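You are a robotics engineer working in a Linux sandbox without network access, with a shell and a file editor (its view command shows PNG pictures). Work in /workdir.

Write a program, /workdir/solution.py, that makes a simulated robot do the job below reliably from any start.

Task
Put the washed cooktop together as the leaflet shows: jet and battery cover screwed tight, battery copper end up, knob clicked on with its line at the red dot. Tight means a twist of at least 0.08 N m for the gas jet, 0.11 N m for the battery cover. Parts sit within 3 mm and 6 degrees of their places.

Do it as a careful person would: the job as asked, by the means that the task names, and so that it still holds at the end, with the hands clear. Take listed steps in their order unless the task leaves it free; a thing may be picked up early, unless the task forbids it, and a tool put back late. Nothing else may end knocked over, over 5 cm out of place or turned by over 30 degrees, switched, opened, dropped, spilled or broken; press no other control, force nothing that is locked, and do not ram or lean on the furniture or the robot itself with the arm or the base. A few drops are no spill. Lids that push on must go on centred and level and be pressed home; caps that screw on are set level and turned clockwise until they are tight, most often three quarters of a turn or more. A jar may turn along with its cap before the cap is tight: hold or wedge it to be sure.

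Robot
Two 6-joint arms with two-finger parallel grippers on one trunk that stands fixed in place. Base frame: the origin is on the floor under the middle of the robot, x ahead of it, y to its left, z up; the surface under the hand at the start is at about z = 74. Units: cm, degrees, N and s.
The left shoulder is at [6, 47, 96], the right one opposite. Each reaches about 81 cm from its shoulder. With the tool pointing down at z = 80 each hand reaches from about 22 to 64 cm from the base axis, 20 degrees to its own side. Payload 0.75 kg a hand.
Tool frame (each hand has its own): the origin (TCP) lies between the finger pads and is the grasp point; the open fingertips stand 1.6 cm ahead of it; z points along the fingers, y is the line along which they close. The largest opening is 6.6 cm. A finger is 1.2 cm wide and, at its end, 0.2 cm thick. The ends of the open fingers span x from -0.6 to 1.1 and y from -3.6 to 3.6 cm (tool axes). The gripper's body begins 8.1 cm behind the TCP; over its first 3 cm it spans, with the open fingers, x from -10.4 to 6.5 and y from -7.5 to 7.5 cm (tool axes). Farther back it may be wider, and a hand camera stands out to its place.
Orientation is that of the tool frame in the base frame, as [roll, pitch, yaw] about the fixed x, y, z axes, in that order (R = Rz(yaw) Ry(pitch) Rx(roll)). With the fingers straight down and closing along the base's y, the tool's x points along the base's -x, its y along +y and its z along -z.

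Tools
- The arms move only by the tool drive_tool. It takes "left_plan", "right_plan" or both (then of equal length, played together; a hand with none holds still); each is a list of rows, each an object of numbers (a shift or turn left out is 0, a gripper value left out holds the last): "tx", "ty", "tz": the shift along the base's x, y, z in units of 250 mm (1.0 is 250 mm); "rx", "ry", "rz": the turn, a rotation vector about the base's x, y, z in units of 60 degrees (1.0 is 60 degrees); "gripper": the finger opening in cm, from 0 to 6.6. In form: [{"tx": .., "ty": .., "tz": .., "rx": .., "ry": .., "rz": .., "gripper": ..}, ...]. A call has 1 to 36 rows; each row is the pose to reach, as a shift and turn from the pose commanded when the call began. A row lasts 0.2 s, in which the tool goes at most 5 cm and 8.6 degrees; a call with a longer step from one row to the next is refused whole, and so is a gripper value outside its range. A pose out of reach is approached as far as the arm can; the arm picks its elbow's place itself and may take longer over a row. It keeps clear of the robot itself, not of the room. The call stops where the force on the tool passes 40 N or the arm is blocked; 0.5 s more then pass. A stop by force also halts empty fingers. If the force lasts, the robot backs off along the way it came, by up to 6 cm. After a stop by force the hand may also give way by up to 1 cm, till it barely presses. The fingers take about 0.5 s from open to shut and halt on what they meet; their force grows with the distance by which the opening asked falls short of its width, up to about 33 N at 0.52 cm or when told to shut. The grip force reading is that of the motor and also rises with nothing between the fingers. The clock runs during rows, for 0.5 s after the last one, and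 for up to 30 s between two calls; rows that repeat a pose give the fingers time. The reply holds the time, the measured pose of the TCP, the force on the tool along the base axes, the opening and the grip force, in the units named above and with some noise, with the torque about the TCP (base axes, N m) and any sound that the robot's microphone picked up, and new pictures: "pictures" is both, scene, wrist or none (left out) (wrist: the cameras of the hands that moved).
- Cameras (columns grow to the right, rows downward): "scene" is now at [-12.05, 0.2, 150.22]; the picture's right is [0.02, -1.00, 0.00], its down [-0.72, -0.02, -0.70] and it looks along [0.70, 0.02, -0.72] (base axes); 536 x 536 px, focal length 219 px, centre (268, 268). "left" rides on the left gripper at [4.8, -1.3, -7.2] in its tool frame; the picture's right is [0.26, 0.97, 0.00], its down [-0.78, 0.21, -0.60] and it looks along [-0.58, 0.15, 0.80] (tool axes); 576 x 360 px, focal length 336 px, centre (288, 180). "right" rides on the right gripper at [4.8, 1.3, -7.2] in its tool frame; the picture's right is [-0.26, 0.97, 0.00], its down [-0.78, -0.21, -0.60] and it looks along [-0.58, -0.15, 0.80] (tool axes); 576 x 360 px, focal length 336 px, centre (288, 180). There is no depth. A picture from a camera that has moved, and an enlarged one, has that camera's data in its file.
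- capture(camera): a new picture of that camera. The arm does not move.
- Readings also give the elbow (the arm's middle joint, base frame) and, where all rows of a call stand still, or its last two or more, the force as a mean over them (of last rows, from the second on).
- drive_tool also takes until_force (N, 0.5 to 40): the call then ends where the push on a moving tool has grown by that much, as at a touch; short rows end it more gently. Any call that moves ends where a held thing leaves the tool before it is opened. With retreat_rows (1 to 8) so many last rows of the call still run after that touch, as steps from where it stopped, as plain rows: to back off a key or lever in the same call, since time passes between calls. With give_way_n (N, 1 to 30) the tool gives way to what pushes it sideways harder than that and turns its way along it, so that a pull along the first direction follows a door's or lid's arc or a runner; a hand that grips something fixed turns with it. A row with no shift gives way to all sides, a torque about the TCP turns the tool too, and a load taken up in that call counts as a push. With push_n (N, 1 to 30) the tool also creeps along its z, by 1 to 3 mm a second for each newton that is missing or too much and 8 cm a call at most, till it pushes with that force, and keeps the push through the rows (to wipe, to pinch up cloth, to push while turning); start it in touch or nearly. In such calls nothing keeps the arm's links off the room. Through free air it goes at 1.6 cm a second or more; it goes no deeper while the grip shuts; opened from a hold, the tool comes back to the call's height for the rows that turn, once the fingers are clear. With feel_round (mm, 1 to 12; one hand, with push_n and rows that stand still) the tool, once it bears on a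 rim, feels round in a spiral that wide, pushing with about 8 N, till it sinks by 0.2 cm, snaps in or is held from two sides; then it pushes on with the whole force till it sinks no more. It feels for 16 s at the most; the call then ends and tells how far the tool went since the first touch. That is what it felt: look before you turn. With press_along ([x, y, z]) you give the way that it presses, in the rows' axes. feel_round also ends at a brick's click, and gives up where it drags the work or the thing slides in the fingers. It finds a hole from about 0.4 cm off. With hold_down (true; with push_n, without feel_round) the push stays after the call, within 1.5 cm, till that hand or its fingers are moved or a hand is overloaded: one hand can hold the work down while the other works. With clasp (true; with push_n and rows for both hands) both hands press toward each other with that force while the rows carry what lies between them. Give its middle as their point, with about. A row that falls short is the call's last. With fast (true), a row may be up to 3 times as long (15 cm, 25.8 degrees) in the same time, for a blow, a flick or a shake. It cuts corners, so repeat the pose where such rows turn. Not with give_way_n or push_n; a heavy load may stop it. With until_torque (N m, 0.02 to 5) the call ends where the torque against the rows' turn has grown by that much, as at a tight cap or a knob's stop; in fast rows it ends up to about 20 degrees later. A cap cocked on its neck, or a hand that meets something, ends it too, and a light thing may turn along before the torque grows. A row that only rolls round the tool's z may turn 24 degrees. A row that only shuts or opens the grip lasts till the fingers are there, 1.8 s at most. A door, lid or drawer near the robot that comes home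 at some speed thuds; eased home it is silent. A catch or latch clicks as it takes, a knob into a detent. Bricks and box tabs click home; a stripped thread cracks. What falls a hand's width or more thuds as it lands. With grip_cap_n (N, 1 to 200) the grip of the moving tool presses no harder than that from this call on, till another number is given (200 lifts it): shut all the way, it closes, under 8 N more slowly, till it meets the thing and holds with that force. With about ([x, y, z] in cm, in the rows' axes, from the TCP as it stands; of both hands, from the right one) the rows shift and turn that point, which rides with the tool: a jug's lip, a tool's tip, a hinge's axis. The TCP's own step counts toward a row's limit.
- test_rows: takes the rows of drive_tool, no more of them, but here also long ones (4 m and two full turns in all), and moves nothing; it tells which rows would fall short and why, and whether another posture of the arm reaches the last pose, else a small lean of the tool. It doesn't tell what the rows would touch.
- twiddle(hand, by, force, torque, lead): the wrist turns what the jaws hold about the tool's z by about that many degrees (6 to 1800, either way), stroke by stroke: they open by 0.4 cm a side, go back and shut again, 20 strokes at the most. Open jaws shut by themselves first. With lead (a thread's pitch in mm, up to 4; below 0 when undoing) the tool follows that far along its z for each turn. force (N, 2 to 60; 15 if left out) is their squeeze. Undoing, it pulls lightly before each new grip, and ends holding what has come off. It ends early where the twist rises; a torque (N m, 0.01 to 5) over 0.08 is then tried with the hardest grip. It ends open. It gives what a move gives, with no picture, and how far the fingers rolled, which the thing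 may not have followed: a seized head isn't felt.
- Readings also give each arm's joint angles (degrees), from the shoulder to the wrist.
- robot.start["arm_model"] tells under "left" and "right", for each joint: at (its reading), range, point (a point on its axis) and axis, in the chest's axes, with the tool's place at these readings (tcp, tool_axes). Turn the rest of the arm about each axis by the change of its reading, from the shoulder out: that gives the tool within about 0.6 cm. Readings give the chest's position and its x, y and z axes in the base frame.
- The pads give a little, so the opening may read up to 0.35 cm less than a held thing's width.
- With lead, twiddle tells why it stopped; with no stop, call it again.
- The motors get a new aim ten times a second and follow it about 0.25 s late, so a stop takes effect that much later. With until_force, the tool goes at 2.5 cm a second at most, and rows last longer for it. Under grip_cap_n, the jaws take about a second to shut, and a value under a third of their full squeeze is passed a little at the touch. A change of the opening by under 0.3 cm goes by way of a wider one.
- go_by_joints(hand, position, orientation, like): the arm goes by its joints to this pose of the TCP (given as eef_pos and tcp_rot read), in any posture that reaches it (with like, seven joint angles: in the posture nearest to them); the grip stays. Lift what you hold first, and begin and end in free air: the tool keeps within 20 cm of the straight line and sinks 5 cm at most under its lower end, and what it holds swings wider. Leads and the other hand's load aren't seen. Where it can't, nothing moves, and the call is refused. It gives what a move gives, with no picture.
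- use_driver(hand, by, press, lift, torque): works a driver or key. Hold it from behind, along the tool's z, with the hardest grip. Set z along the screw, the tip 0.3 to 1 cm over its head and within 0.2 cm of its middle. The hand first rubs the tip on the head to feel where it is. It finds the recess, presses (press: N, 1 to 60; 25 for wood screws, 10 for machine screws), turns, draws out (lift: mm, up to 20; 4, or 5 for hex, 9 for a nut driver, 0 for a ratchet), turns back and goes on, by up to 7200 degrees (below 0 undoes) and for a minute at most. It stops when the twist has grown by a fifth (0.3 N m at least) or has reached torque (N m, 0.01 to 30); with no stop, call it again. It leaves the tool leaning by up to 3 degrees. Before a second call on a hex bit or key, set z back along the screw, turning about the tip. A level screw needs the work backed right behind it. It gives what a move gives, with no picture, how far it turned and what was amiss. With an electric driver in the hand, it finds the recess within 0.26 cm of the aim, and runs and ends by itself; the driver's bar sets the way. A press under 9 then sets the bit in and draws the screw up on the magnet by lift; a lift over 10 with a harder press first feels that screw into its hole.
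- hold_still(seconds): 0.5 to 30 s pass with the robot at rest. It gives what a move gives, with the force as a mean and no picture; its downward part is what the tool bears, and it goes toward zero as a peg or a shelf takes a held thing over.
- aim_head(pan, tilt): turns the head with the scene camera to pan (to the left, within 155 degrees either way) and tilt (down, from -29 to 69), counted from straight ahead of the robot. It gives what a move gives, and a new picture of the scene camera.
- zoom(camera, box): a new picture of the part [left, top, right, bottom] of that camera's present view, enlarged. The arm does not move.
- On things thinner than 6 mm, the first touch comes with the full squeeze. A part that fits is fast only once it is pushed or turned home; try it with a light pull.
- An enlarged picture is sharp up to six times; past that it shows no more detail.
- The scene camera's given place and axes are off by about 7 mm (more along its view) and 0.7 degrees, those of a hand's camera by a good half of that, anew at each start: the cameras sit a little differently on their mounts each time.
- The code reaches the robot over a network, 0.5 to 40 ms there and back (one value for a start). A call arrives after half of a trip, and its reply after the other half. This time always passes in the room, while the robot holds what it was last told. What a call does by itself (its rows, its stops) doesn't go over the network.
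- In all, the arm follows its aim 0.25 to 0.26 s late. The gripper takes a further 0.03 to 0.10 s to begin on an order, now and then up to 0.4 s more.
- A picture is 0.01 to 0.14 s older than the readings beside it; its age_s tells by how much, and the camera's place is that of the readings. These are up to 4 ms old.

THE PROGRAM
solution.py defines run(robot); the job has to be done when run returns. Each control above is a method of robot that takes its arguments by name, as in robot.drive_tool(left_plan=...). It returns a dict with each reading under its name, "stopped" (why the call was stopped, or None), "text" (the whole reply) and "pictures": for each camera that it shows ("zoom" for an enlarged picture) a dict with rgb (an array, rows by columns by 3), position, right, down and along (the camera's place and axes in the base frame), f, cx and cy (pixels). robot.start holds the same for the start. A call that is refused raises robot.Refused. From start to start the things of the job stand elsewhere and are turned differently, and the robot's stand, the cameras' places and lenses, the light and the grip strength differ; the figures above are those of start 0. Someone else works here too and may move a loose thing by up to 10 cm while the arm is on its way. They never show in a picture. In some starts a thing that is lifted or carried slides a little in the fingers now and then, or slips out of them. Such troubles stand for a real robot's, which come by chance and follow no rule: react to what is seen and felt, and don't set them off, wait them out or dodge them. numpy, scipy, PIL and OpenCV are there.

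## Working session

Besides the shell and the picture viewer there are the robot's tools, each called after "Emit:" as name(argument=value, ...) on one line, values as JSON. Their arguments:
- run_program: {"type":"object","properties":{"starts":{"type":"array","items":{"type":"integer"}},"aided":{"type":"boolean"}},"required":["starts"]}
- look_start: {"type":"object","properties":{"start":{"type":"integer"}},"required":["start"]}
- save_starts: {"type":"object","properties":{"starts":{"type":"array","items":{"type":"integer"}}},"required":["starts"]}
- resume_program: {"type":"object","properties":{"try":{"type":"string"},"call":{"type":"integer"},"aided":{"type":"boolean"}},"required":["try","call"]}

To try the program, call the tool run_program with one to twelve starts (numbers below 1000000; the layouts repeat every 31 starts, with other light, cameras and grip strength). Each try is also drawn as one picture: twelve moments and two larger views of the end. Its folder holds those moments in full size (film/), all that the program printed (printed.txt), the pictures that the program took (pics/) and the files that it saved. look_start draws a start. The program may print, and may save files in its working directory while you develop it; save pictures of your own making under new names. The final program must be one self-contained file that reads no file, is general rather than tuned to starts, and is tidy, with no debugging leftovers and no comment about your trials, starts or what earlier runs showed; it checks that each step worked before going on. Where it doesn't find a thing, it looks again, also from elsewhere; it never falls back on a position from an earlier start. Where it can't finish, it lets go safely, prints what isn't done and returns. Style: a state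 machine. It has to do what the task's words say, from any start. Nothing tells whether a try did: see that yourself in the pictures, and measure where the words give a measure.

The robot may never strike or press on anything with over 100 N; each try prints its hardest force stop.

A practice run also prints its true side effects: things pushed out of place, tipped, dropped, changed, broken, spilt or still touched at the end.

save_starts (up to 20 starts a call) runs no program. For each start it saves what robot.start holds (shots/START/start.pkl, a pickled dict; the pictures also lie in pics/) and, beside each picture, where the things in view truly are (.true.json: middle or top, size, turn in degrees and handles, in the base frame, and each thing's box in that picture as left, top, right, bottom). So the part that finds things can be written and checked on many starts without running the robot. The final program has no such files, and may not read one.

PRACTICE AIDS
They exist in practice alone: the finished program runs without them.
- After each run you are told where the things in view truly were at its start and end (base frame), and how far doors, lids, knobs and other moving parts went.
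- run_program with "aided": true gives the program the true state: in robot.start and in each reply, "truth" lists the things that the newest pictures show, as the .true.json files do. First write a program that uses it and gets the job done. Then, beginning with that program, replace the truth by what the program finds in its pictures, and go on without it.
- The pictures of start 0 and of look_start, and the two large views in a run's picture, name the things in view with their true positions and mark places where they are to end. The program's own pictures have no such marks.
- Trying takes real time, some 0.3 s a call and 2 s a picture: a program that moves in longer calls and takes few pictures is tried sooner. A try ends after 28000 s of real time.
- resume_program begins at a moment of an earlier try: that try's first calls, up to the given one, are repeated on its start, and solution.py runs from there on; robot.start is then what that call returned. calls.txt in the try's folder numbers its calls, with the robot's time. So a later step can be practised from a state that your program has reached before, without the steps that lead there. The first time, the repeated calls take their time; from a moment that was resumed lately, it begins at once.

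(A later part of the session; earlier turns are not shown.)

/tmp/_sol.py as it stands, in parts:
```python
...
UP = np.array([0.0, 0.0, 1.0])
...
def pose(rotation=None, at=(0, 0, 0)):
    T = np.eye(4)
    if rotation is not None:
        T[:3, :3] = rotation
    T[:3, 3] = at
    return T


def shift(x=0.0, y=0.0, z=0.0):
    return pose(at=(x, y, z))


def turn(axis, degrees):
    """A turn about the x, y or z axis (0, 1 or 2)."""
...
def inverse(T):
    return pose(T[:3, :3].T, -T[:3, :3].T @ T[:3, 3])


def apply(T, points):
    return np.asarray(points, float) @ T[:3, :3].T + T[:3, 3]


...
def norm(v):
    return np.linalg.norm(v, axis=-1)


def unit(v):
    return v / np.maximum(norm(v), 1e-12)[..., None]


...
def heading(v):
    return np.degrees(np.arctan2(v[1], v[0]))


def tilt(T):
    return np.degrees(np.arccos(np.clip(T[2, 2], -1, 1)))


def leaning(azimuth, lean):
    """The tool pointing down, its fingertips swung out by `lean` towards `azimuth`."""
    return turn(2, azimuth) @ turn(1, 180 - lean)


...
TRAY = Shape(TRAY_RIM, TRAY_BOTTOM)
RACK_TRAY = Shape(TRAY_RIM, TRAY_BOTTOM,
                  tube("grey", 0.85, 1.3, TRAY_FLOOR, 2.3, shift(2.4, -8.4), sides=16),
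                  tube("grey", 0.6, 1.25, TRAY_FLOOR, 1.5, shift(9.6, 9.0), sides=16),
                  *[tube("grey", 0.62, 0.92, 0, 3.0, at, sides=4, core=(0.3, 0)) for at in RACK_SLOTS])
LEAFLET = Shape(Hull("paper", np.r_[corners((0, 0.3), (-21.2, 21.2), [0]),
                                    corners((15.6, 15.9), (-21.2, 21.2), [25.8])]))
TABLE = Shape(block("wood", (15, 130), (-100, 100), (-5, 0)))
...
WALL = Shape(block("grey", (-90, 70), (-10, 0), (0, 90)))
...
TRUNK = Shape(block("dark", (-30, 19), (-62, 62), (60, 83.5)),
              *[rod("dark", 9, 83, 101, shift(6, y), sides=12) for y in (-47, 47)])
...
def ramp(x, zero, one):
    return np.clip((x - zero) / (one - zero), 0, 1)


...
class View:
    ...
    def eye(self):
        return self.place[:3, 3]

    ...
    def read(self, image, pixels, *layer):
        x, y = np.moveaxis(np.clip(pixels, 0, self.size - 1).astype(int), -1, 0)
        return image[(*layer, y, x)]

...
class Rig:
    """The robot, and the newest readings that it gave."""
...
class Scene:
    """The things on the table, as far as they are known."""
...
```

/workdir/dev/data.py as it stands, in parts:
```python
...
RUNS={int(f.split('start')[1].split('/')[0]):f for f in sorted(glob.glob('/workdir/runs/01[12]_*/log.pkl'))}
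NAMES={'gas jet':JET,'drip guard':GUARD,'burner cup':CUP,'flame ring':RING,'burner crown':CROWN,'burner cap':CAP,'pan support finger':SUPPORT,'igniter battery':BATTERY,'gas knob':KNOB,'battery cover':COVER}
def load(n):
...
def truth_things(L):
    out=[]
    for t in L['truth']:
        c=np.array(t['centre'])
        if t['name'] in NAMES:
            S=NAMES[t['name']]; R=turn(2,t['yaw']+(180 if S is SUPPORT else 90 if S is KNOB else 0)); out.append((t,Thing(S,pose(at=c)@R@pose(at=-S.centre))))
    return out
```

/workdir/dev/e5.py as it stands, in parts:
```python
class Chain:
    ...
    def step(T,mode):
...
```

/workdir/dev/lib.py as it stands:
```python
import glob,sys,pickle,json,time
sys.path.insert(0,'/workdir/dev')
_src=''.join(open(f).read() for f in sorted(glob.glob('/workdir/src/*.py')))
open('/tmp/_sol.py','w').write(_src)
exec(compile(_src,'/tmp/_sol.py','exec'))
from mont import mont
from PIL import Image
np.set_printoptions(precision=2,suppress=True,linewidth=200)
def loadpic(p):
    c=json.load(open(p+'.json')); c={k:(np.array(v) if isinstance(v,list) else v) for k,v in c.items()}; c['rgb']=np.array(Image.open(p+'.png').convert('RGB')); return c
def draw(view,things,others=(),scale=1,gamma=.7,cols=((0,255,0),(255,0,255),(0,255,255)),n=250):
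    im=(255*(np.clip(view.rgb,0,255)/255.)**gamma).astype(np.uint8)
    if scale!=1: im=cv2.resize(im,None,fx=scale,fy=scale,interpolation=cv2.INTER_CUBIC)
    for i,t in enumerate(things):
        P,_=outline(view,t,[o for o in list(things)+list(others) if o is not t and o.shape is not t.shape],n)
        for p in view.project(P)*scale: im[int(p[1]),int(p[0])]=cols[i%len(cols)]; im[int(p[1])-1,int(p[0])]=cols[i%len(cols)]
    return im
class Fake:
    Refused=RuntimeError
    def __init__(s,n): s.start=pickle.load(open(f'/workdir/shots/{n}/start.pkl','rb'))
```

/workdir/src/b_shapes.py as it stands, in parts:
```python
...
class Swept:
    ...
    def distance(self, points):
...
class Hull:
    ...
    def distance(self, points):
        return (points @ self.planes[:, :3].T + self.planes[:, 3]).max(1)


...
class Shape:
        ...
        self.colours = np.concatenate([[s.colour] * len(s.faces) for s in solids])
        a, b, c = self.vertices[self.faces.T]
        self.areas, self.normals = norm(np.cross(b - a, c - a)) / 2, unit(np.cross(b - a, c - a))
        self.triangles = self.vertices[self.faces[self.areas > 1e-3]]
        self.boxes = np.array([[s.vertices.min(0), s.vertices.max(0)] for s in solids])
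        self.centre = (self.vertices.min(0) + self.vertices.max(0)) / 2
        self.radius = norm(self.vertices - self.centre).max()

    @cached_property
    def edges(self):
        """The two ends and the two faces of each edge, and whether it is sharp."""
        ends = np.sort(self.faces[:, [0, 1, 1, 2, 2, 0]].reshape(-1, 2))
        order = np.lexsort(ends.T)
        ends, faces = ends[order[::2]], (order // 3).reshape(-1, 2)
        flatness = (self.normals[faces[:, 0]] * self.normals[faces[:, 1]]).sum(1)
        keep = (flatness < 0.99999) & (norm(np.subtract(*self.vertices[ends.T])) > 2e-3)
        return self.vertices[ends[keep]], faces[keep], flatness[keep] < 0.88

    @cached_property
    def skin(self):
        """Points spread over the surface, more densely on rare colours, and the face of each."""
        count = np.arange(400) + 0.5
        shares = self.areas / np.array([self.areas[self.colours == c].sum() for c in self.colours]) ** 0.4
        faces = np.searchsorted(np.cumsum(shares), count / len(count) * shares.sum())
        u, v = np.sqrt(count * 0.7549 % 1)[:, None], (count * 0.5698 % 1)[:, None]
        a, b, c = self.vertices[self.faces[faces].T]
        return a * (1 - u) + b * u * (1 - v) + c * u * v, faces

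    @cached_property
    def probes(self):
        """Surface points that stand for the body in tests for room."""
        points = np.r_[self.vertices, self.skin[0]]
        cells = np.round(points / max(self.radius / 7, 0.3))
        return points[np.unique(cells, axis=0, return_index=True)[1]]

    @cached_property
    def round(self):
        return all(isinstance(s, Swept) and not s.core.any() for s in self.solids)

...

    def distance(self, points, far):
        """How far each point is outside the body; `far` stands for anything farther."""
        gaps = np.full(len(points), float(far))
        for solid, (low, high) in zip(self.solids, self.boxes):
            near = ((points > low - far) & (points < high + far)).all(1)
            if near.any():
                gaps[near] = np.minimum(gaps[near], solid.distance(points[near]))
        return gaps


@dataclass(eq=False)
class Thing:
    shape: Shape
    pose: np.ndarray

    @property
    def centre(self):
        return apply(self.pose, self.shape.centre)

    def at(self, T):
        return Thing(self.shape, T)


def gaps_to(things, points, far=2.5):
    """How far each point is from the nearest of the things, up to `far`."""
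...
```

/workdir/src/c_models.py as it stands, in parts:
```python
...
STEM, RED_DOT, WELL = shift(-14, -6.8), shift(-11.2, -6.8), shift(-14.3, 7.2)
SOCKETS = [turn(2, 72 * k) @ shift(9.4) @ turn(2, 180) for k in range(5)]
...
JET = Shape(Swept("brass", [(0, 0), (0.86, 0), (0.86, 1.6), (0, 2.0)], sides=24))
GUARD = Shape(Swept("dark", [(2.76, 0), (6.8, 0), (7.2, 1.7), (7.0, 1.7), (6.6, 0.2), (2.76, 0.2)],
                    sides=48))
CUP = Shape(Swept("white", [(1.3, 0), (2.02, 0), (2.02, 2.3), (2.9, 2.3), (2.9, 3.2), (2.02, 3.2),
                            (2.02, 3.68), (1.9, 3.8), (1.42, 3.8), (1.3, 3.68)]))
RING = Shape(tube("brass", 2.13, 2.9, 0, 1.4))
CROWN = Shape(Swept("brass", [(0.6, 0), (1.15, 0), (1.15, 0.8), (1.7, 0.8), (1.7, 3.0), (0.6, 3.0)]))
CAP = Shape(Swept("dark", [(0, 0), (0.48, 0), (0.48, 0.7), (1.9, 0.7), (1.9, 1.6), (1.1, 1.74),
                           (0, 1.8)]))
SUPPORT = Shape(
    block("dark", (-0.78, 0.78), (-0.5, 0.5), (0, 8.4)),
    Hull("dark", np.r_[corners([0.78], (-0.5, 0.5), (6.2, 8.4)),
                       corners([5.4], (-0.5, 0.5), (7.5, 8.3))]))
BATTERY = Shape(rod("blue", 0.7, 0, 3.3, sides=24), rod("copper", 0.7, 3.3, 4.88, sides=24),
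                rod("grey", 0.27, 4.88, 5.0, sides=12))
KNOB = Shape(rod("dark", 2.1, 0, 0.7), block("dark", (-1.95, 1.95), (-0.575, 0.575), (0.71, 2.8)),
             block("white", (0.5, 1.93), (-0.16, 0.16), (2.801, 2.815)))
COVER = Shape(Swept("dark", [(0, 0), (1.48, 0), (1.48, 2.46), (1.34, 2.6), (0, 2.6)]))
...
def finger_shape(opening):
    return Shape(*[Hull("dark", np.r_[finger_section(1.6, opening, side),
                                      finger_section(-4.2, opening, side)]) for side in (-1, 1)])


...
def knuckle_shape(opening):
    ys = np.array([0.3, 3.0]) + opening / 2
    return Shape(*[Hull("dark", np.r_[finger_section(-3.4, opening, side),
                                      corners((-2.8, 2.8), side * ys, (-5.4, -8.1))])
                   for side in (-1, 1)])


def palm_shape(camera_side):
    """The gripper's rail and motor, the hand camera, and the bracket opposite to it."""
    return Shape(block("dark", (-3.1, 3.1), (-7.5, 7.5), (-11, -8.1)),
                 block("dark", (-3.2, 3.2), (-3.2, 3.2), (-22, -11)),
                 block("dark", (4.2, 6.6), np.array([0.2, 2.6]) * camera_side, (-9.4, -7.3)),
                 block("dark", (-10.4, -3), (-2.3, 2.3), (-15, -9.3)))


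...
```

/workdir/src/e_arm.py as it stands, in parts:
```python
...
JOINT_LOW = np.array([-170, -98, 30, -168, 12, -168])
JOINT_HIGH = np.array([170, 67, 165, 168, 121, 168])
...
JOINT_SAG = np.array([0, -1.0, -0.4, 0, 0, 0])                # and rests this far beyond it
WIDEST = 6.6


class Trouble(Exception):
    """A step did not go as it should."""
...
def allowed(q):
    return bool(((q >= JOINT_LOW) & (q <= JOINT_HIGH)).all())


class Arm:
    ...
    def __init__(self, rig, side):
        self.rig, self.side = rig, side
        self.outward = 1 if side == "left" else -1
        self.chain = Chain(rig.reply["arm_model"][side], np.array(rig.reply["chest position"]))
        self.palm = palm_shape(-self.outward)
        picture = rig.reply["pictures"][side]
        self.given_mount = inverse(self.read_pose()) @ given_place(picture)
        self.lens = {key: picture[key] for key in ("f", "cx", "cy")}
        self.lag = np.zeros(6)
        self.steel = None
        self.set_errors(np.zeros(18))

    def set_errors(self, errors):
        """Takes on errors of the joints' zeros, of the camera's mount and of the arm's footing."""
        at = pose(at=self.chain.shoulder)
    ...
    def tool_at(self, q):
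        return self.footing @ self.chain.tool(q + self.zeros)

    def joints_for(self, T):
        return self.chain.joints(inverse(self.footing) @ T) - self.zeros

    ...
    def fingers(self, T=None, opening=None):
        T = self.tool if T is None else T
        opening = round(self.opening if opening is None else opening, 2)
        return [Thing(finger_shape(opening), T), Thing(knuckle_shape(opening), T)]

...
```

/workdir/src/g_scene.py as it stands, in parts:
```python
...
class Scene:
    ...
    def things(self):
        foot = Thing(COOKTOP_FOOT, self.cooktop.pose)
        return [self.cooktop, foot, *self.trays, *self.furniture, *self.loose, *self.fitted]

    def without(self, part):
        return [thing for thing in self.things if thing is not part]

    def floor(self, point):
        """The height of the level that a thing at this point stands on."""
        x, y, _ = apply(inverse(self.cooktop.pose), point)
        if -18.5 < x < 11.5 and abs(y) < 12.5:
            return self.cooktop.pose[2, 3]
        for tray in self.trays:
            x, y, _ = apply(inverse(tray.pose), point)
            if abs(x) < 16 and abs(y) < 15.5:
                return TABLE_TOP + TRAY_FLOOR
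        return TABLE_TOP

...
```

View /tmp/a.png

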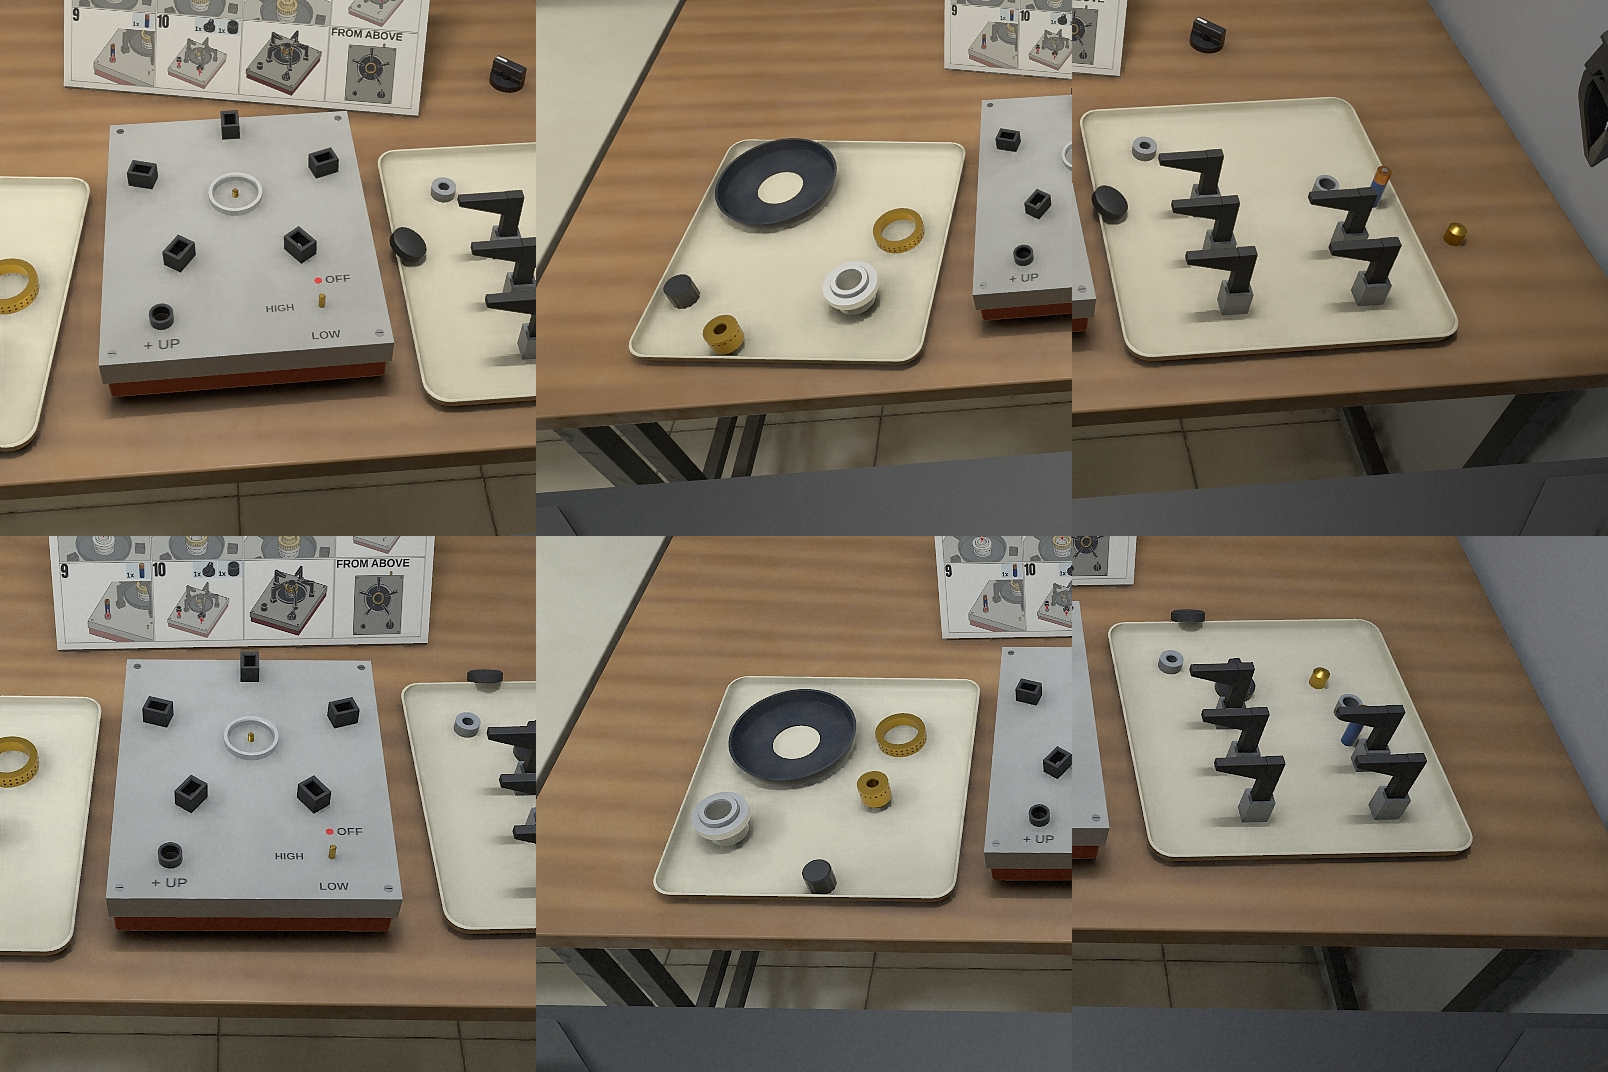

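```bash
cd /workdir && python3 - <<'E'
import re
p='src/b_shapes.py'; s=open(p).read()
old=s[s.index('    @cached_property\n    def rests(self):'):s.index('    def distance(self, points, far):')]
new='''    @cached_property
    def rests(self):
        """The poses in which the body can lie on the level z = 0, but for a turn about z."""
        weight = self.vertices[self.faces].mean(1).T @ self.areas / self.areas.sum()
        planes, rests = ConvexHull(self.vertices).equations, [np.eye(4)]
        heights = -planes[:, 3] - planes[:, :3] @ weight
        for plane, height in sorted(zip(planes, heights), key=lambda pair: pair[1]):
            down, apart = plane[:3], np.arccos(np.clip(planes[:, :3] @ plane[:3], -1, 1))
            if heights[apart < np.radians(14)].min() < height - 0.01:
                continue
            if (planes @ np.r_[weight + height * down, 1]).max() > 1e-4:
                continue
            if self.round:
                down = np.array([norm(down[:2]), 0, down[2]])
            if all(rest[2, :3] @ down > -0.95 for rest in rests):
                turned = Rotation.align_vectors([-UP], [down])[0].as_matrix()
                rests.append(pose(turned, (0, 0, -plane[3])))
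        return rests

'''
s=s.replace(old,new)
s=s.replace('''    def at(self, T):
        return Thing(self.shape, T)
''','''    @cached_property
    def probes(self):
        return apply(self.pose, self.shape.probes)

    def at(self, T):
        return Thing(self.shape, T)
''')
s=s.replace('''@dataclass(eq=False)
class Thing:
    shape: Shape
    pose: np.ndarray

    @property
    def centre''','''@dataclass(eq=False, frozen=True)
class Thing:
    shape: Shape
    pose: np.ndarray

    @cached_property
    def centre''')
open(p,'w').write(s)
E
cat > src/h_plan.py <<'E'


# ---------------------------------------------------------------- room to move

class Space:
    """The things that an arm has to keep clear of."""

    def __init__(self, things):
        self.things = things
        self.centres = np.array([thing.centre for thing in things])
        self.radii = np.array([thing.shape.radius for thing in things])

    def gap(self, body, far):
        """How far a body is from the nearest thing, up to `far`."""
        apart = norm(self.centres - body.centre) - self.radii - body.shape.radius
        near = [thing for thing, gap in zip(self.things, apart) if gap < far]
        if not near:
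            return far
        points = np.concatenate([thing.probes for thing in near])
        return min(gaps_to(near, body.probes, far).min(), gaps_to([body], points, far).min())

    def room(self, arm, q, opening, most=3.0):
        """The least gap round an arm, as a multiple of what each of its pieces needs."""
        bodies = arm.fingers(arm.tool_at(q), opening) + arm.body(q)
        for body, need in zip(bodies, (0.12, 0.4, 0.6, 0.8)):
            most = min(most, self.gap(body, most * need) / need)
            if most < 1:
                break
        return most

    def passage(self, arm, postures, opening, load):
        """The least gap along a way, as a share of what is wanted so far from its ends."""
        fine = [postures[0]]
        for a, b in zip(postures, postures[1:]):
            fine += list(np.linspace(a, b, int(norm((b - a) * JOINT_SWEEP) / 2.5) + 2)[1:])
        gone = np.cumsum(norm(np.diff(fine, axis=0) * JOINT_SWEEP))
        least = 1.0
        for q, wanted in zip(fine[1:], np.minimum(0.3 * np.minimum(gone, gone[-1] - gone), 2.5)):
            if wanted > 0.3 and least > 0:
                T = arm.tool_at(q)
                bodies = arm.fingers(T, opening) + arm.body(q)[:2]
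                bodies += [load.at(T @ load.pose)] if load else []
                least = min(least, *[self.gap(body, wanted) / wanted for body in bodies])
        return least

    def route(self, arm, goal, opening, load=None):
        """Postures that lead an arm to a goal, over or round the things."""
        start, best = arm.q, (0.35, None)
        lifts = [np.array([0, -up, bend, 0, 0, 0]) for up, bend in
                 ((0, 0), (6, 2), (12, 5), (20, 10), (8, -3), (30, 25))]
        ways = [[start + a, goal + b] for a, b in product(lifts, lifts)]
        ways.sort(key=lambda way: norm(way[0] - start) + norm(way[1] - goal))
        ways += [[start + a, arm.parked, goal + b] for a, b in product(lifts[:4], lifts[:4])]
        for way in ways:
            way = [np.clip(q, JOINT_LOW, JOINT_HIGH) for q in way] + [goal]
            share = self.passage(arm, [start] + way, opening, load)
            if share > best[0]:
                best = (share, way)
            if share > 0.95:
                break
        if best[1] is None:
            raise Trouble(f"no free way for the {arm.side} arm")
        return best[1]


# ---------------------------------------------------------------- ways to hold a part

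PAD_MIDDLE = 0.25       # along the tool's x
ACROSS = turn(2, 90)
# Where a part can be pinched: a frame whose y is the closing line, the width there,
# how far ahead of the TCP that place is to lie, and how much worse it is than the best one.
PINCHES = {
    JET: [(shift(z=1.25), 1.72, 0.95, 0)],
    GUARD: [(shift(y=6.93, z=1.1) @ turn(0, -14), 0.2, 1.0, 0)],
    CUP: [(shift(z=2.75), 5.8, 0.6, 0)],
    RING: [(shift(z=1.05), 5.8, 1.1, 0)],
    CROWN: [(shift(z=2.6), 3.4, 1.15, 0), (shift(z=1.8), 3.4, 0.8, 1)],
    CAP: [(shift(z=1.2), 3.8, 1.05, 0)],
    SUPPORT: [(shift(0, 0, 5.0), 1.0, 0.4, 0), (shift(0.2, 0, 7.3), 1.0, 0.3, 0.1),
              (shift(2.2, 0, 7.6), 1.0, 0.5, 0.4), (shift(4.0, 0, 7.8), 1.0, 0.7, 1.2),
              (shift(z=4.3) @ ACROSS, 1.56, 0.7, 0.3)],
    BATTERY: [(shift(z=4.4), 1.4, 0.9, 0), (shift(z=2.8), 1.4, 1.2, 1), (shift(z=0.8), 1.4, 1.2, 1)],
    KNOB: [(shift(z=2.1), 1.15, 0.6, 0), (shift(z=2.1) @ ACROSS, 3.9, 0.6, 0.6)],
    COVER: [(shift(z=1.7), 2.96, 0.7, 0)],
}


@dataclass(eq=False)
class Hold:
    tool: np.ndarray        # in the part's frame
    width: float
    cost: float

    @property
    def opening(self):
        return min(self.width + 1.1, WIDEST)


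@lru_cache(maxsize=None)
def holds_on(shape):
    """The holds in which the fingers touch a part at the pinch alone."""
    part, holds = Space([Thing(shape, np.eye(4))]), []
    for frame, width, ahead, cost in PINCHES[shape]:
        flips = [0] if shape.round and shape is not GUARD else [0, 180]
        for lean, flip in product(np.arange(-180, 180, 6), flips):
            tool = frame @ leaning(0, lean) @ turn(2, flip) @ shift(-PAD_MIDDLE, 0, -ahead)
            bodies = [finger_shape(width + 0.5), knuckle_shape(width), palm_shape(1), palm_shape(-1)]
            if all(part.gap(Thing(body, tool), 1) > need for body, need in zip(bodies, (0.1, .3, .5, .5))):
                holds.append(Hold(tool, width, cost))
    return holds


def spins(shape):
    """The turns about a part's own axis that make no difference to it."""
    return [turn(2, angle) for angle in range(0, 360, 10 if shape.round else 360)]


@dataclass
class Berth:
    """How an arm meets a part: its hold, its tool's pose, and the way the open hand comes and goes."""
    arm: Arm
    hold: Hold
    tool: np.ndarray
    cost: float
    away: np.ndarray = None
    stroke: float = 0.0     # how far it can turn the part clockwise from there


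def strain(arm, T):
    """How awkward a tool pose is for an arm; infinite where it is out of reach."""
    if T[2, 2] > 0.1:
        return np.inf
    q = arm.joints_for(T)
    spare = np.minimum(q - JOINT_LOW, JOINT_HIGH - q)
    if spare.min() < 2:
        return np.inf
    return (ramp(spare, 22, 0) ** 2).sum() + 0.6 * (1 + T[2, 2]) + (q[3] / 150) ** 2 + (q[5] / 250) ** 2


def berths(arm, hold, part, rise):
    """The berths in reach for a hold on a part that is lifted from there, the easiest first."""
    found = []
    for spin in spins(part.shape):
        T = part.pose @ spin @ hold.tool
        cost = strain(arm, T)
        if cost < np.inf:
            cost = max(cost, strain(arm, shift(z=rise) @ T))
            found.append(Berth(arm, hold, T, cost))
    return sorted([berth for berth in found if berth.cost < np.inf], key=lambda berth: berth.cost)


def cleared(berth, space, rise):
    """The berth with its way out and the cost of its tightness, or None if it lacks room."""
    arm, opening, T = berth.arm, berth.hold.opening, berth.tool
    there = space.room(arm, arm.joints_for(T), opening)
    if there < 1:
        return None
    if rise:
        there = min(there, space.room(arm, arm.joints_for(shift(z=rise) @ T), opening))
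    best = (1.0, None)
    for away in (-T[:3, 2], unit(UP - T[:3, 2]), UP):
        way = [arm.joints_for(pose(at=away * out) @ T) for out in (1.0, 2.2, BACK_OFF)]
        if allowed(way[-1]) and best[0] < there - 0.3 * (best[1] is not None):
            room = min(there, *[space.room(arm, q, opening) for q in way])
            best = (room, away) if room > best[0] else best
    if best[1] is not None:
        return Berth(arm, berth.hold, T, berth.cost + 0.4 * (3 - best[0]), best[1])


def best_berth(candidates, space, rise):
    best = None
    for berth in candidates:
        if best and berth.cost >= best.cost:
            break
        berth = cleared(berth, space, rise)
        if berth and (not best or berth.cost < best.cost):
            best = berth
    return best


def screwing_berth(candidates, part, space, rise):
    """The berth from which a part can be turned farthest in one stroke."""
    free = {}
    for berth in candidates:
        q = berth.arm.joints_for(berth.tool)
        if berth.cost < 2.2 and space.room(berth.arm, q, berth.hold.opening, 1.01) >= 1:
            angle = heading((inverse(part.pose) @ berth.tool @ inverse(berth.hold.tool))[:, 0])
            free[round(angle / 10) % 36] = (berth, q)
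    strokes = []
    for first, (berth, q) in free.items():
        cost, last = berth.cost, q
        for count in range(1, 13):
            if (first - count) % 36 not in free:
                break
            further, q = free[(first - count) % 36]
            if np.abs(q - last).max() > 40:
                break
            cost, last = max(cost, further.cost), q
            strokes.append((cost + 12 / count, 10 * count, berth))
    for cost, stroke, berth in sorted(strokes, key=lambda entry: entry[0]):
        berth = cleared(berth, space, rise)
        if berth and stroke >= 30:
            berth.cost, berth.stroke = cost, stroke
            return berth


BACK_OFF = 3.5


class Planner:
    """Finds holds that serve both where a part lies and where it is to go."""

    def __init__(self, arms, scene):
        self.arms, self.scene = arms, scene

    def placings(self, step, part, arms=None, holds=None):
        """A berth at the step's place for each arm and hold that have one."""
        placed = Thing(step.shape, self.scene.place_of(step) @ shift(z=step.let_go))
        space, rise = Space(self.scene.without(part)), step.hover - step.let_go
        found = []
        for arm, hold in product(arms or self.arms, holds or holds_on(step.shape)):
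            candidates = berths(arm, hold, placed, rise)
            if step.fastening == "screw":
                found.append(screwing_berth(candidates, placed, space, rise))
            else:
                found.append(best_berth(candidates, space, rise))
        return sorted(filter(None, found), key=lambda berth: berth.cost + berth.hold.cost)

    def picking(self, arm, hold, part):
        rise = self.scene.rise_for(part)
        return best_berth(berths(arm, hold, part, rise), Space(self.scene.things), rise)

    def direct(self, placings, part):
        """The cost and the berth of the best pick that serves one of the placings too."""
        best = (np.inf, None)
        for placing in placings:
            if placing.cost + placing.hold.cost < best[0]:
                pick = self.picking(placing.arm, placing.hold, part)
                if pick and pick.cost + placing.cost + pick.hold.cost < best[0]:
                    best = (pick.cost + placing.cost + pick.hold.cost, pick)
        return best
E
cat >> src/c_models.py <<'E'


# ---------------------------------------------------------------- the leaflet's steps

@dataclass(eq=False)
class Step:
    name: str
    shape: Shape
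    place: np.ndarray       # on the cooktop
    entry: float            # the height over its place at which the part meets what takes it
    fastening: str = None
    let_go: float = 0.1     # the height over its place at which the fingers leave it

    @property
    def hover(self):
        return self.entry + 0.7


STEPS = [
    Step("gas jet", JET, shift(), 0.8, "screw"),
    Step("drip guard", GUARD, shift(), 1.8),
    Step("burner cup", CUP, shift(), 1.8),
    Step("flame ring", RING, shift(z=3.2), 0.6),
    Step("burner crown", CROWN, shift(z=3.0), 1.6),
    Step("burner cap", CAP, shift(z=5.3), 0.7),
    *[Step(f"pan support {k + 1}", SUPPORT, SOCKETS[k], 1.8) for k in (0, 1, 2, 4, 3)],
    Step("battery", BATTERY, WELL @ shift(z=-2.5), 3.5, let_go=0.5),
    Step("knob", KNOB, STEM, 1.35, "click"),
    Step("battery cover", COVER, WELL, 2.5, "screw"),
]
E
python3 - <<'E'
p='/workdir/src/e_arm.py'; s=open(p).read()
s=s.replace('''WIDEST = 6.6
''','''JOINT_SWEEP = np.array([1.0, 1.0, 0.7, 0.3, 0.35, 0.15])      # cm that the hand moves for a degree
WIDEST = 6.6
''')
s=s.replace('''        self.set_errors(np.zeros(18))

    def set_errors''','''        self.set_errors(np.zeros(18))
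        self.parked = self.joints_for(shift(30, 46 * self.outward, 104) @ leaning(0, 10))

    def set_errors''')
open(p,'w').write(s)
p='/workdir/src/g_scene.py'; s=open(p).read()
s=s.replace('''        return [self.cooktop, foot, *self.trays,''','''        return [self.cooktop, foot, *self.trays,''')
s=s.replace('''    def floor(self, point):''','''    def place_of(self, step):
        return self.cooktop.pose @ step.place

    def rise_for(self, part):
        """How far a part has to go straight up to be free of what is round it."""
        return 4.0 if part.shape in (SUPPORT, BATTERY) else 2.5

    def floor(self, point):''')
open(p,'w').write(s)
E
cat > dev/layout.py <<'E'
exec(open('/workdir/dev/data.py').read())
def layout(n):
    T={}
    for f in glob.glob(f'/workdir/shots/{n}/pics/*.true.json'):
        d=json.load(open(f)); d=d if isinstance(d,list) else d.get('things',d)
        for t in d:
            if 'centre' in t: T[(t['name'],round(t['centre'][0]),round(t['centre'][1]))]=t
    if n in RUNS:
        for t in pickle.load(open(RUNS[n],'rb')).get('truth',[]): T[(t['name'],round(t['centre'][0]),round(t['centre'][1]))]=t
    return list(T.values())
E
python3 - <<'E'
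exec(open('/workdir/dev/layout.py').read())
for k,S in NAMES.items(): print(k,[(int(tilt(r)),round(r[2,3],2)) for r in S.rests],len(S.probes),len(holds_on(S)))
for t in layout(1): print({k:v for k,v in t.items() if k!='box'})
for n in range(31):
    T=layout(n); print(n,[k.split()[-1] for k in NAMES if not any(t['name']==k for t in T)],sum('support' in t['name'] for t in T),[(t['name'].split()[-1],t['centre'],t['yaw'],t.get('tilt')) for t in T if t['name'] in('gas knob',) or t.get('tilt',0)>3])
E
```

```text
gas jet [(0, np.float64(0.0)), (89, np.float64(0.86)), (154, np.float64(1.81)), (180, np.float64(2.0))] 152 60
drip guard [(0, np.float64(0.0)), (180, np.float64(1.7))] 241 36
burner cup [(0, np.float64(0.0)), (180, np.float64(3.8)), (69, np.float64(1.88))] 398 60
flame ring [(0, np.float64(0.0)), (180, np.float64(1.4)), (89, np.float64(2.9))] 319 60
burner crown [(0, np.float64(0.0)), (180, np.float64(3.0)), (89, np.float64(1.7)), (55, np.float64(0.95))] 370 120
burner cap [(0, np.float64(0.0)), (176, np.float64(1.8)), (26, np.float64(0.21)), (89, np.float64(1.9))] 317 60
pan support finger [(0, np.float64(0.0)), (89, np.float64(0.5)), (89, np.float64(0.5)), (89, np.float64(0.78)), (58, np.float64(0.66)), (178, np.float64(8.41))] 139 501
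igniter battery [(0, np.float64(0.0)), (89, np.float64(0.7)), (164, np.float64(4.89))] 208 180
gas knob [(0, np.float64(0.0)), (125, np.float64(2.11)), (125, np.float64(2.11)), (179, np.float64(2.81)), (93, np.float64(2.14)), (93, np.float64(2.14))] 331 180
battery cover [(0, np.float64(0.0)), (180, np.float64(2.6)), (89, np.float64(1.48))] 336 60
{'name': 'single-burner cooktop', 'centre': [52.3, -1.0, 78.3], 'size': [25.0, 31.9, 8.6], 'yaw': -89.0, 'tilt': 0, 'foot_top_z': [74.0, 82.6]}
{'name': 'drip guard', 'centre': [58.6, 37.3, 75.2], 'size': [14.4, 14.4, 1.7], 'yaw': -84.0, 'tilt': 0, 'foot_top_z': [74.4, 76.1]}
{'name': 'burner cup', 'centre': [41.0, 25.2, 76.3], 'size': [5.8, 5.8, 3.8], 'yaw': 179.0, 'tilt': 0, 'foot_top_z': [74.4, 78.2]}
{'name': 'flame ring', 'centre': [50.0, 21.5, 75.1], 'size': [5.8, 5.8, 1.4], 'yaw': -123.0, 'tilt': 0, 'foot_top_z': [74.4, 75.8]}
{'name': 'burner crown', 'centre': [36.4, 37.8, 75.9], 'size': [3.4, 3.4, 3.0], 'yaw': 87.0, 'tilt': 0, 'foot_top_z': [74.4, 77.4]}
{'name': 'burner cap', 'centre': [51.8, -17.8, 75.4], 'size': [3.8, 3.8, 1.8], 'yaw': 104.0, 'tilt': 26, 'foot_top_z': [73.6, 77.2]}
{'name': 'pan support finger', 'centre': [39.1, -25.1, 78.6], 'size': [6.2, 1.0, 8.4], 'yaw': -90.0, 'tilt': 1, 'foot_top_z': [74.3, 82.8]}
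{'name': 'pan support finger', 'centre': [45.1, -25.1, 78.6], 'size': [6.2, 1.0, 8.4], 'yaw': -90.0, 'tilt': 1, 'foot_top_z': [74.3, 82.8]}
{'name': 'pan support finger', 'centre': [51.1, -25.1, 78.6], 'size': [6.2, 1.0, 8.4], 'yaw': -90.0, 'tilt': 1, 'foot_top_z': [74.3, 82.8]}
{'name': 'pan support finger', 'centre': [39.1, -38.1, 78.6], 'size': [6.2, 1.0, 8.4], 'yaw': -90.0, 'tilt': 1, 'foot_top_z': [74.3, 82.8]}
{'name': 'pan support finger', 'centre': [45.1, -38.1, 78.6], 'size': [6.2, 1.0, 8.4], 'yaw': -90.0, 'tilt': 1, 'foot_top_z': [74.3, 82.8]}
{'name': 'gas jet', 'centre': [45.6, -51.8, 75.0], 'size': [1.8, 1.8, 2.0], 'yaw': 171.0, 'tilt': 0, 'foot_top_z': [74.0, 76.0]}
{'name': 'battery cover', 'centre': [42.7, 44.2, 75.7], 'size': [3.0, 3.0, 2.6], 'yaw': 33.0, 'tilt': 0, 'foot_top_z': [74.4, 77.0]}
{'name': 'gas knob', 'centre': [78.0, -34.4, 75.4], 'size': [4.2, 4.2, 2.8], 'yaw': -44.0, 'tilt': 0, 'foot_top_z': [74.0, 76.8]}
{'name': 'cream parts tray', 'centre': [49.6, -32.0, 75.7], 'size': [31.0, 32.0, 3.4], 'yaw': -90.0, 'tilt': 0, 'foot_top_z': [74.0, 77.4]}
{'name': 'igniter battery', 'centre': [50.6, -45.1, 76.9], 'size': [1.4, 1.4, 5.0], 'yaw': 1.0, 'tilt': 0, 'foot_top_z': [74.4, 79.4]}
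{'name': 'cream parts tray', 'centre': [49.4, 31.1, 74.8], 'size': [31.0, 32.0, 1.6], 'yaw': -96.0, 'tilt': 0, 'foot_top_z': [74.0, 75.6]}
0 [] 5 [('cap', [47.6, -25.3, 75.4], -48.0, 25), ('knob', [48.3, -33.1, 75.8], -31.0, 0)]
1 [] 5 [('cap', [51.8, -17.8, 75.4], 104.0, 26), ('knob', [78.0, -34.4, 75.4], -44.0, 0)]
2 [] 5 [('knob', [54.5, -37.9, 75.8], -172.0, 0)]
3 [] 5 [('knob', [60.5, -37.4, 75.8], 53.0, 0)]
4 [] 5 [('cap', [53.8, -45.0, 75.4], 129.0, 25), ('knob', [51.7, -31.8, 75.8], -82.0, 0)]
5 [] 5 [('knob', [58.1, -34.3, 75.8], 154.0, 0)]
6 [] 5 [('knob', [65.2, -36.0, 75.8], -55.0, 0)]
7 [] 5 [('knob', [56.6, -32.5, 75.8], 109.0, 0)]
8 [] 5 [('knob', [44.0, -34.0, 75.8], -116.0, 0)]
9 [] 5 [('knob', [50.5, -30.6, 75.8], 7.0, 0)]
10 [] 5 [('knob', [61.9, -32.2, 75.8], -118.0, 0)]
11 [] 5 [('knob', [60.9, -40.4, 75.8], -19.0, 0)]
12 [] 5 [('knob', [46.8, -30.7, 75.8], -112.0, 0)]
13 [] 5 [('cap', [59.2, -35.2, 75.4], 55.0, 25), ('knob', [52.0, -37.4, 75.8], 39.0, 0)]
14 [] 5 [('knob', [52.1, -33.4, 75.8], -66.0, 0)]
15 [] 5 [('cap', [64.3, -22.4, 75.4], -98.0, 26), ('knob', [62.9, -35.1, 75.8], -32.0, 0)]
16 ['jet'] 5 [('cap', [63.3, -25.8, 75.3], 88.0, 5), ('knob', [56.4, -31.5, 75.8], -29.0, 0)]
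17 [] 5 [('knob', [56.2, -33.7, 75.8], 6.0, 0)]
18 [] 5 [('knob', [59.7, -27.6, 75.4], -141.0, 0)]
19 [] 5 [('knob', [57.9, -31.6, 75.8], -72.0, 0)]
20 [] 5 [('knob', [54.4, -34.7, 75.8], 39.0, 0)]
21 [] 5 [('knob', [52.9, -36.9, 75.8], -38.0, 0)]
22 [] 5 [('knob', [56.2, -31.2, 75.8], 15.0, 0)]
23 [] 5 [('cap', [33.4, -45.8, 75.4], 2.0, 25), ('knob', [56.2, -29.7, 75.8], 59.0, 0)]
24 [] 5 [('knob', [45.8, -29.5, 75.8], -139.0, 0)]
25 ['jet'] 5 [('knob', [70.2, -31.4, 75.4], 130.0, 0)]
26 [] 5 [('knob', [69.7, -38.6, 75.4], 51.0, 0)]
27 [] 5 [('cap', [67.2, -18.9, 75.0], 76.0, 27), ('knob', [55.4, -25.8, 75.8], -97.0, 0)]
28 [] 5 [('knob', [60.6, -30.0, 75.8], -179.0, 0)]
29 [] 5 [('knob', [70.5, -32.7, 75.4], 116.0, 0)]
30 [] 5 [('cap', [69.6, -27.8, 75.3], 80.0, 36), ('knob', [59.3, -31.5, 75.8], 100.0, 0)]
```

```bash
cd /workdir && cat >> dev/layout.py <<'E'
def true_scene(n):
    T=layout(n); c=[t for t in T if 'cooktop' in t['name']][0]
    W=shift(c['centre'][0],c['centre'][1],80.8)@turn(2,c['yaw']+90)@shift(2.55); sc=Scene(W)
    for t in sorted([t for t in T if 'tray' in t['name']],key=lambda t:-t['centre'][1]):
        sc.trays.append(Thing(RACK_TRAY if t['centre'][1]<0 else TRAY,shift(*t['centre'][:2],74)@turn(2,t['yaw']+90)))
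    sc.furniture=[Thing(TABLE,shift(z=74)),Thing(WALL,shift(60,-63,74)),Thing(TRUNK,np.eye(4)),Thing(LEAFLET,shift(W[0,3]+17,W[1,3],74))]
    for t,th in truth_things(dict(truth=T)):
        if th.shape is CAP and t['tilt']>20:
            th=Thing(CAP,shift(*t['centre'][:2],t['centre'][2]-1.0)@turn(2,t['yaw'])@CAP.rests[2])
        sc.loose.append(th)
    return sc
E
cat > /tmp/p1.py <<'E'
exec(open('/workdir/dev/layout.py').read())
rig=Rig(Fake(0))
def desc(b): 
    return '%s l%d az%d'%(b.arm.side[0],180-tilt(b.tool),heading(b.tool[:,2]))
for n in map(int,sys.argv[1:]):
    sc=true_scene(n); pl=Planner(rig.arms,sc); out=[]; t0=time.time()
    for st in STEPS:
        parts=[p for p in sc.loose if p.shape is st.shape]
        if not parts: continue
        t=time.time(); P=pl.placings(st,parts[0]); t1=time.time()-t
        R=[(pl.direct(P,p),p) for p in parts]; (c,pick),p=min(R,key=lambda r:r[0][0])
        if pick:
            pp=[x for x in P if x.hold is pick.hold and x.arm is pick.arm][0]
            out.append('%s %.1f %s>%s h%.1f s%d'%(st.name.split()[-1],c,desc(pick),desc(pp),pick.hold.cost,pp.stroke)+' (%d %.0f/%.0fs)'%(len(P),t1,time.time()-t))
        else: out.append('%s NONE(%d)'%(st.name.split()[-1],len(P)))
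        sc.loose.remove(p); sc.fitted.append(p.at(sc.place_of(st)))
    print(n,sc.cooktop.pose[:2,3],round(time.time()-t0),' | '.join(out) if len(sys.argv)<4 else [o for o in out if 'NONE' in o or float(o.split()[1])>5],flush=True)
E
python3 /tmp/p1.py 1 4
```

```text
1 [54.85 -0.96] 21 jet 3.7 r l36 az-149>r l36 az81 h0.0 s70 (13 1/1s) | guard 0.5 l l14 az-63>l l14 az-58 h0.0 s0 (68 2/3s) | cup 0.8 l l36 az-131>l l36 az-49 h0.0 s0 (23 1/1s) | ring 0.9 l l36 az-103>l l36 az-49 h0.0 s0 (31 1/1s) | crown 0.7 l l41 az167>l l41 az-69 h0.0 s0 (32 2/2s) | cap 1.1 r l3 az104>r l30 az41 h0.0 s0 (36 1/1s) | 1 NONE(5) | 2 3.2 r l54 az-90>r l54 az72 h1.2 s0 (13 0/0s) | 3 NONE(64) | 5 NONE(8) | 4 0.3 r l11 az90>r l11 az36 h0.1 s0 (43 0/0s) | battery 0.3 r l24 az-39>r l24 az61 h0.0 s0 (82 6/6s) | knob NONE(57) | cover 1.2 l l6 az-17>l l6 az51 h0.0 s120 (45 2/2s)
4 [45.55 -1.46] 27 jet 1.8 r l30 az6>r l30 az111 h0.0 s120 (29 1/1s) | guard 0.2 l l14 az-89>l l14 az-88 h0.0 s0 (70 2/4s) | cup 0.3 l l18 az-102>l l18 az-49 h0.0 s0 (36 1/1s) | ring 0.4 l l18 az65>l l18 az-49 h0.0 s0 (44 1/1s) | crown 0.2 l l18 az3>l l18 az-49 h0.0 s0 (43 2/2s) | cap 0.2 r l9 az-31>r l18 az50 h0.0 s0 (47 1/1s) | 1 1.2 r l35 az-88>r l35 az0 h0.4 s0 (62 1/1s) | 2 1.0 r l35 az-88>r l35 az72 h0.4 s0 (154 1/2s) | 3 NONE(113) | 5 0.4 r l6 az92>r l6 az108 h0.1 s0 (151 1/2s) | 4 0.2 r l6 az-88>r l6 az-143 h0.1 s0 (103 1/1s) | battery 0.1 r l11 az28>r l11 az61 h0.0 s0 (78 6/6s) | knob 0.1 r l0 az8>r l0 az0 h0.0 s0 (54 1/1s) | cover 1.3 l l11 az-73>l l11 az1 h0.0 s120 (40 2/2s)
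```

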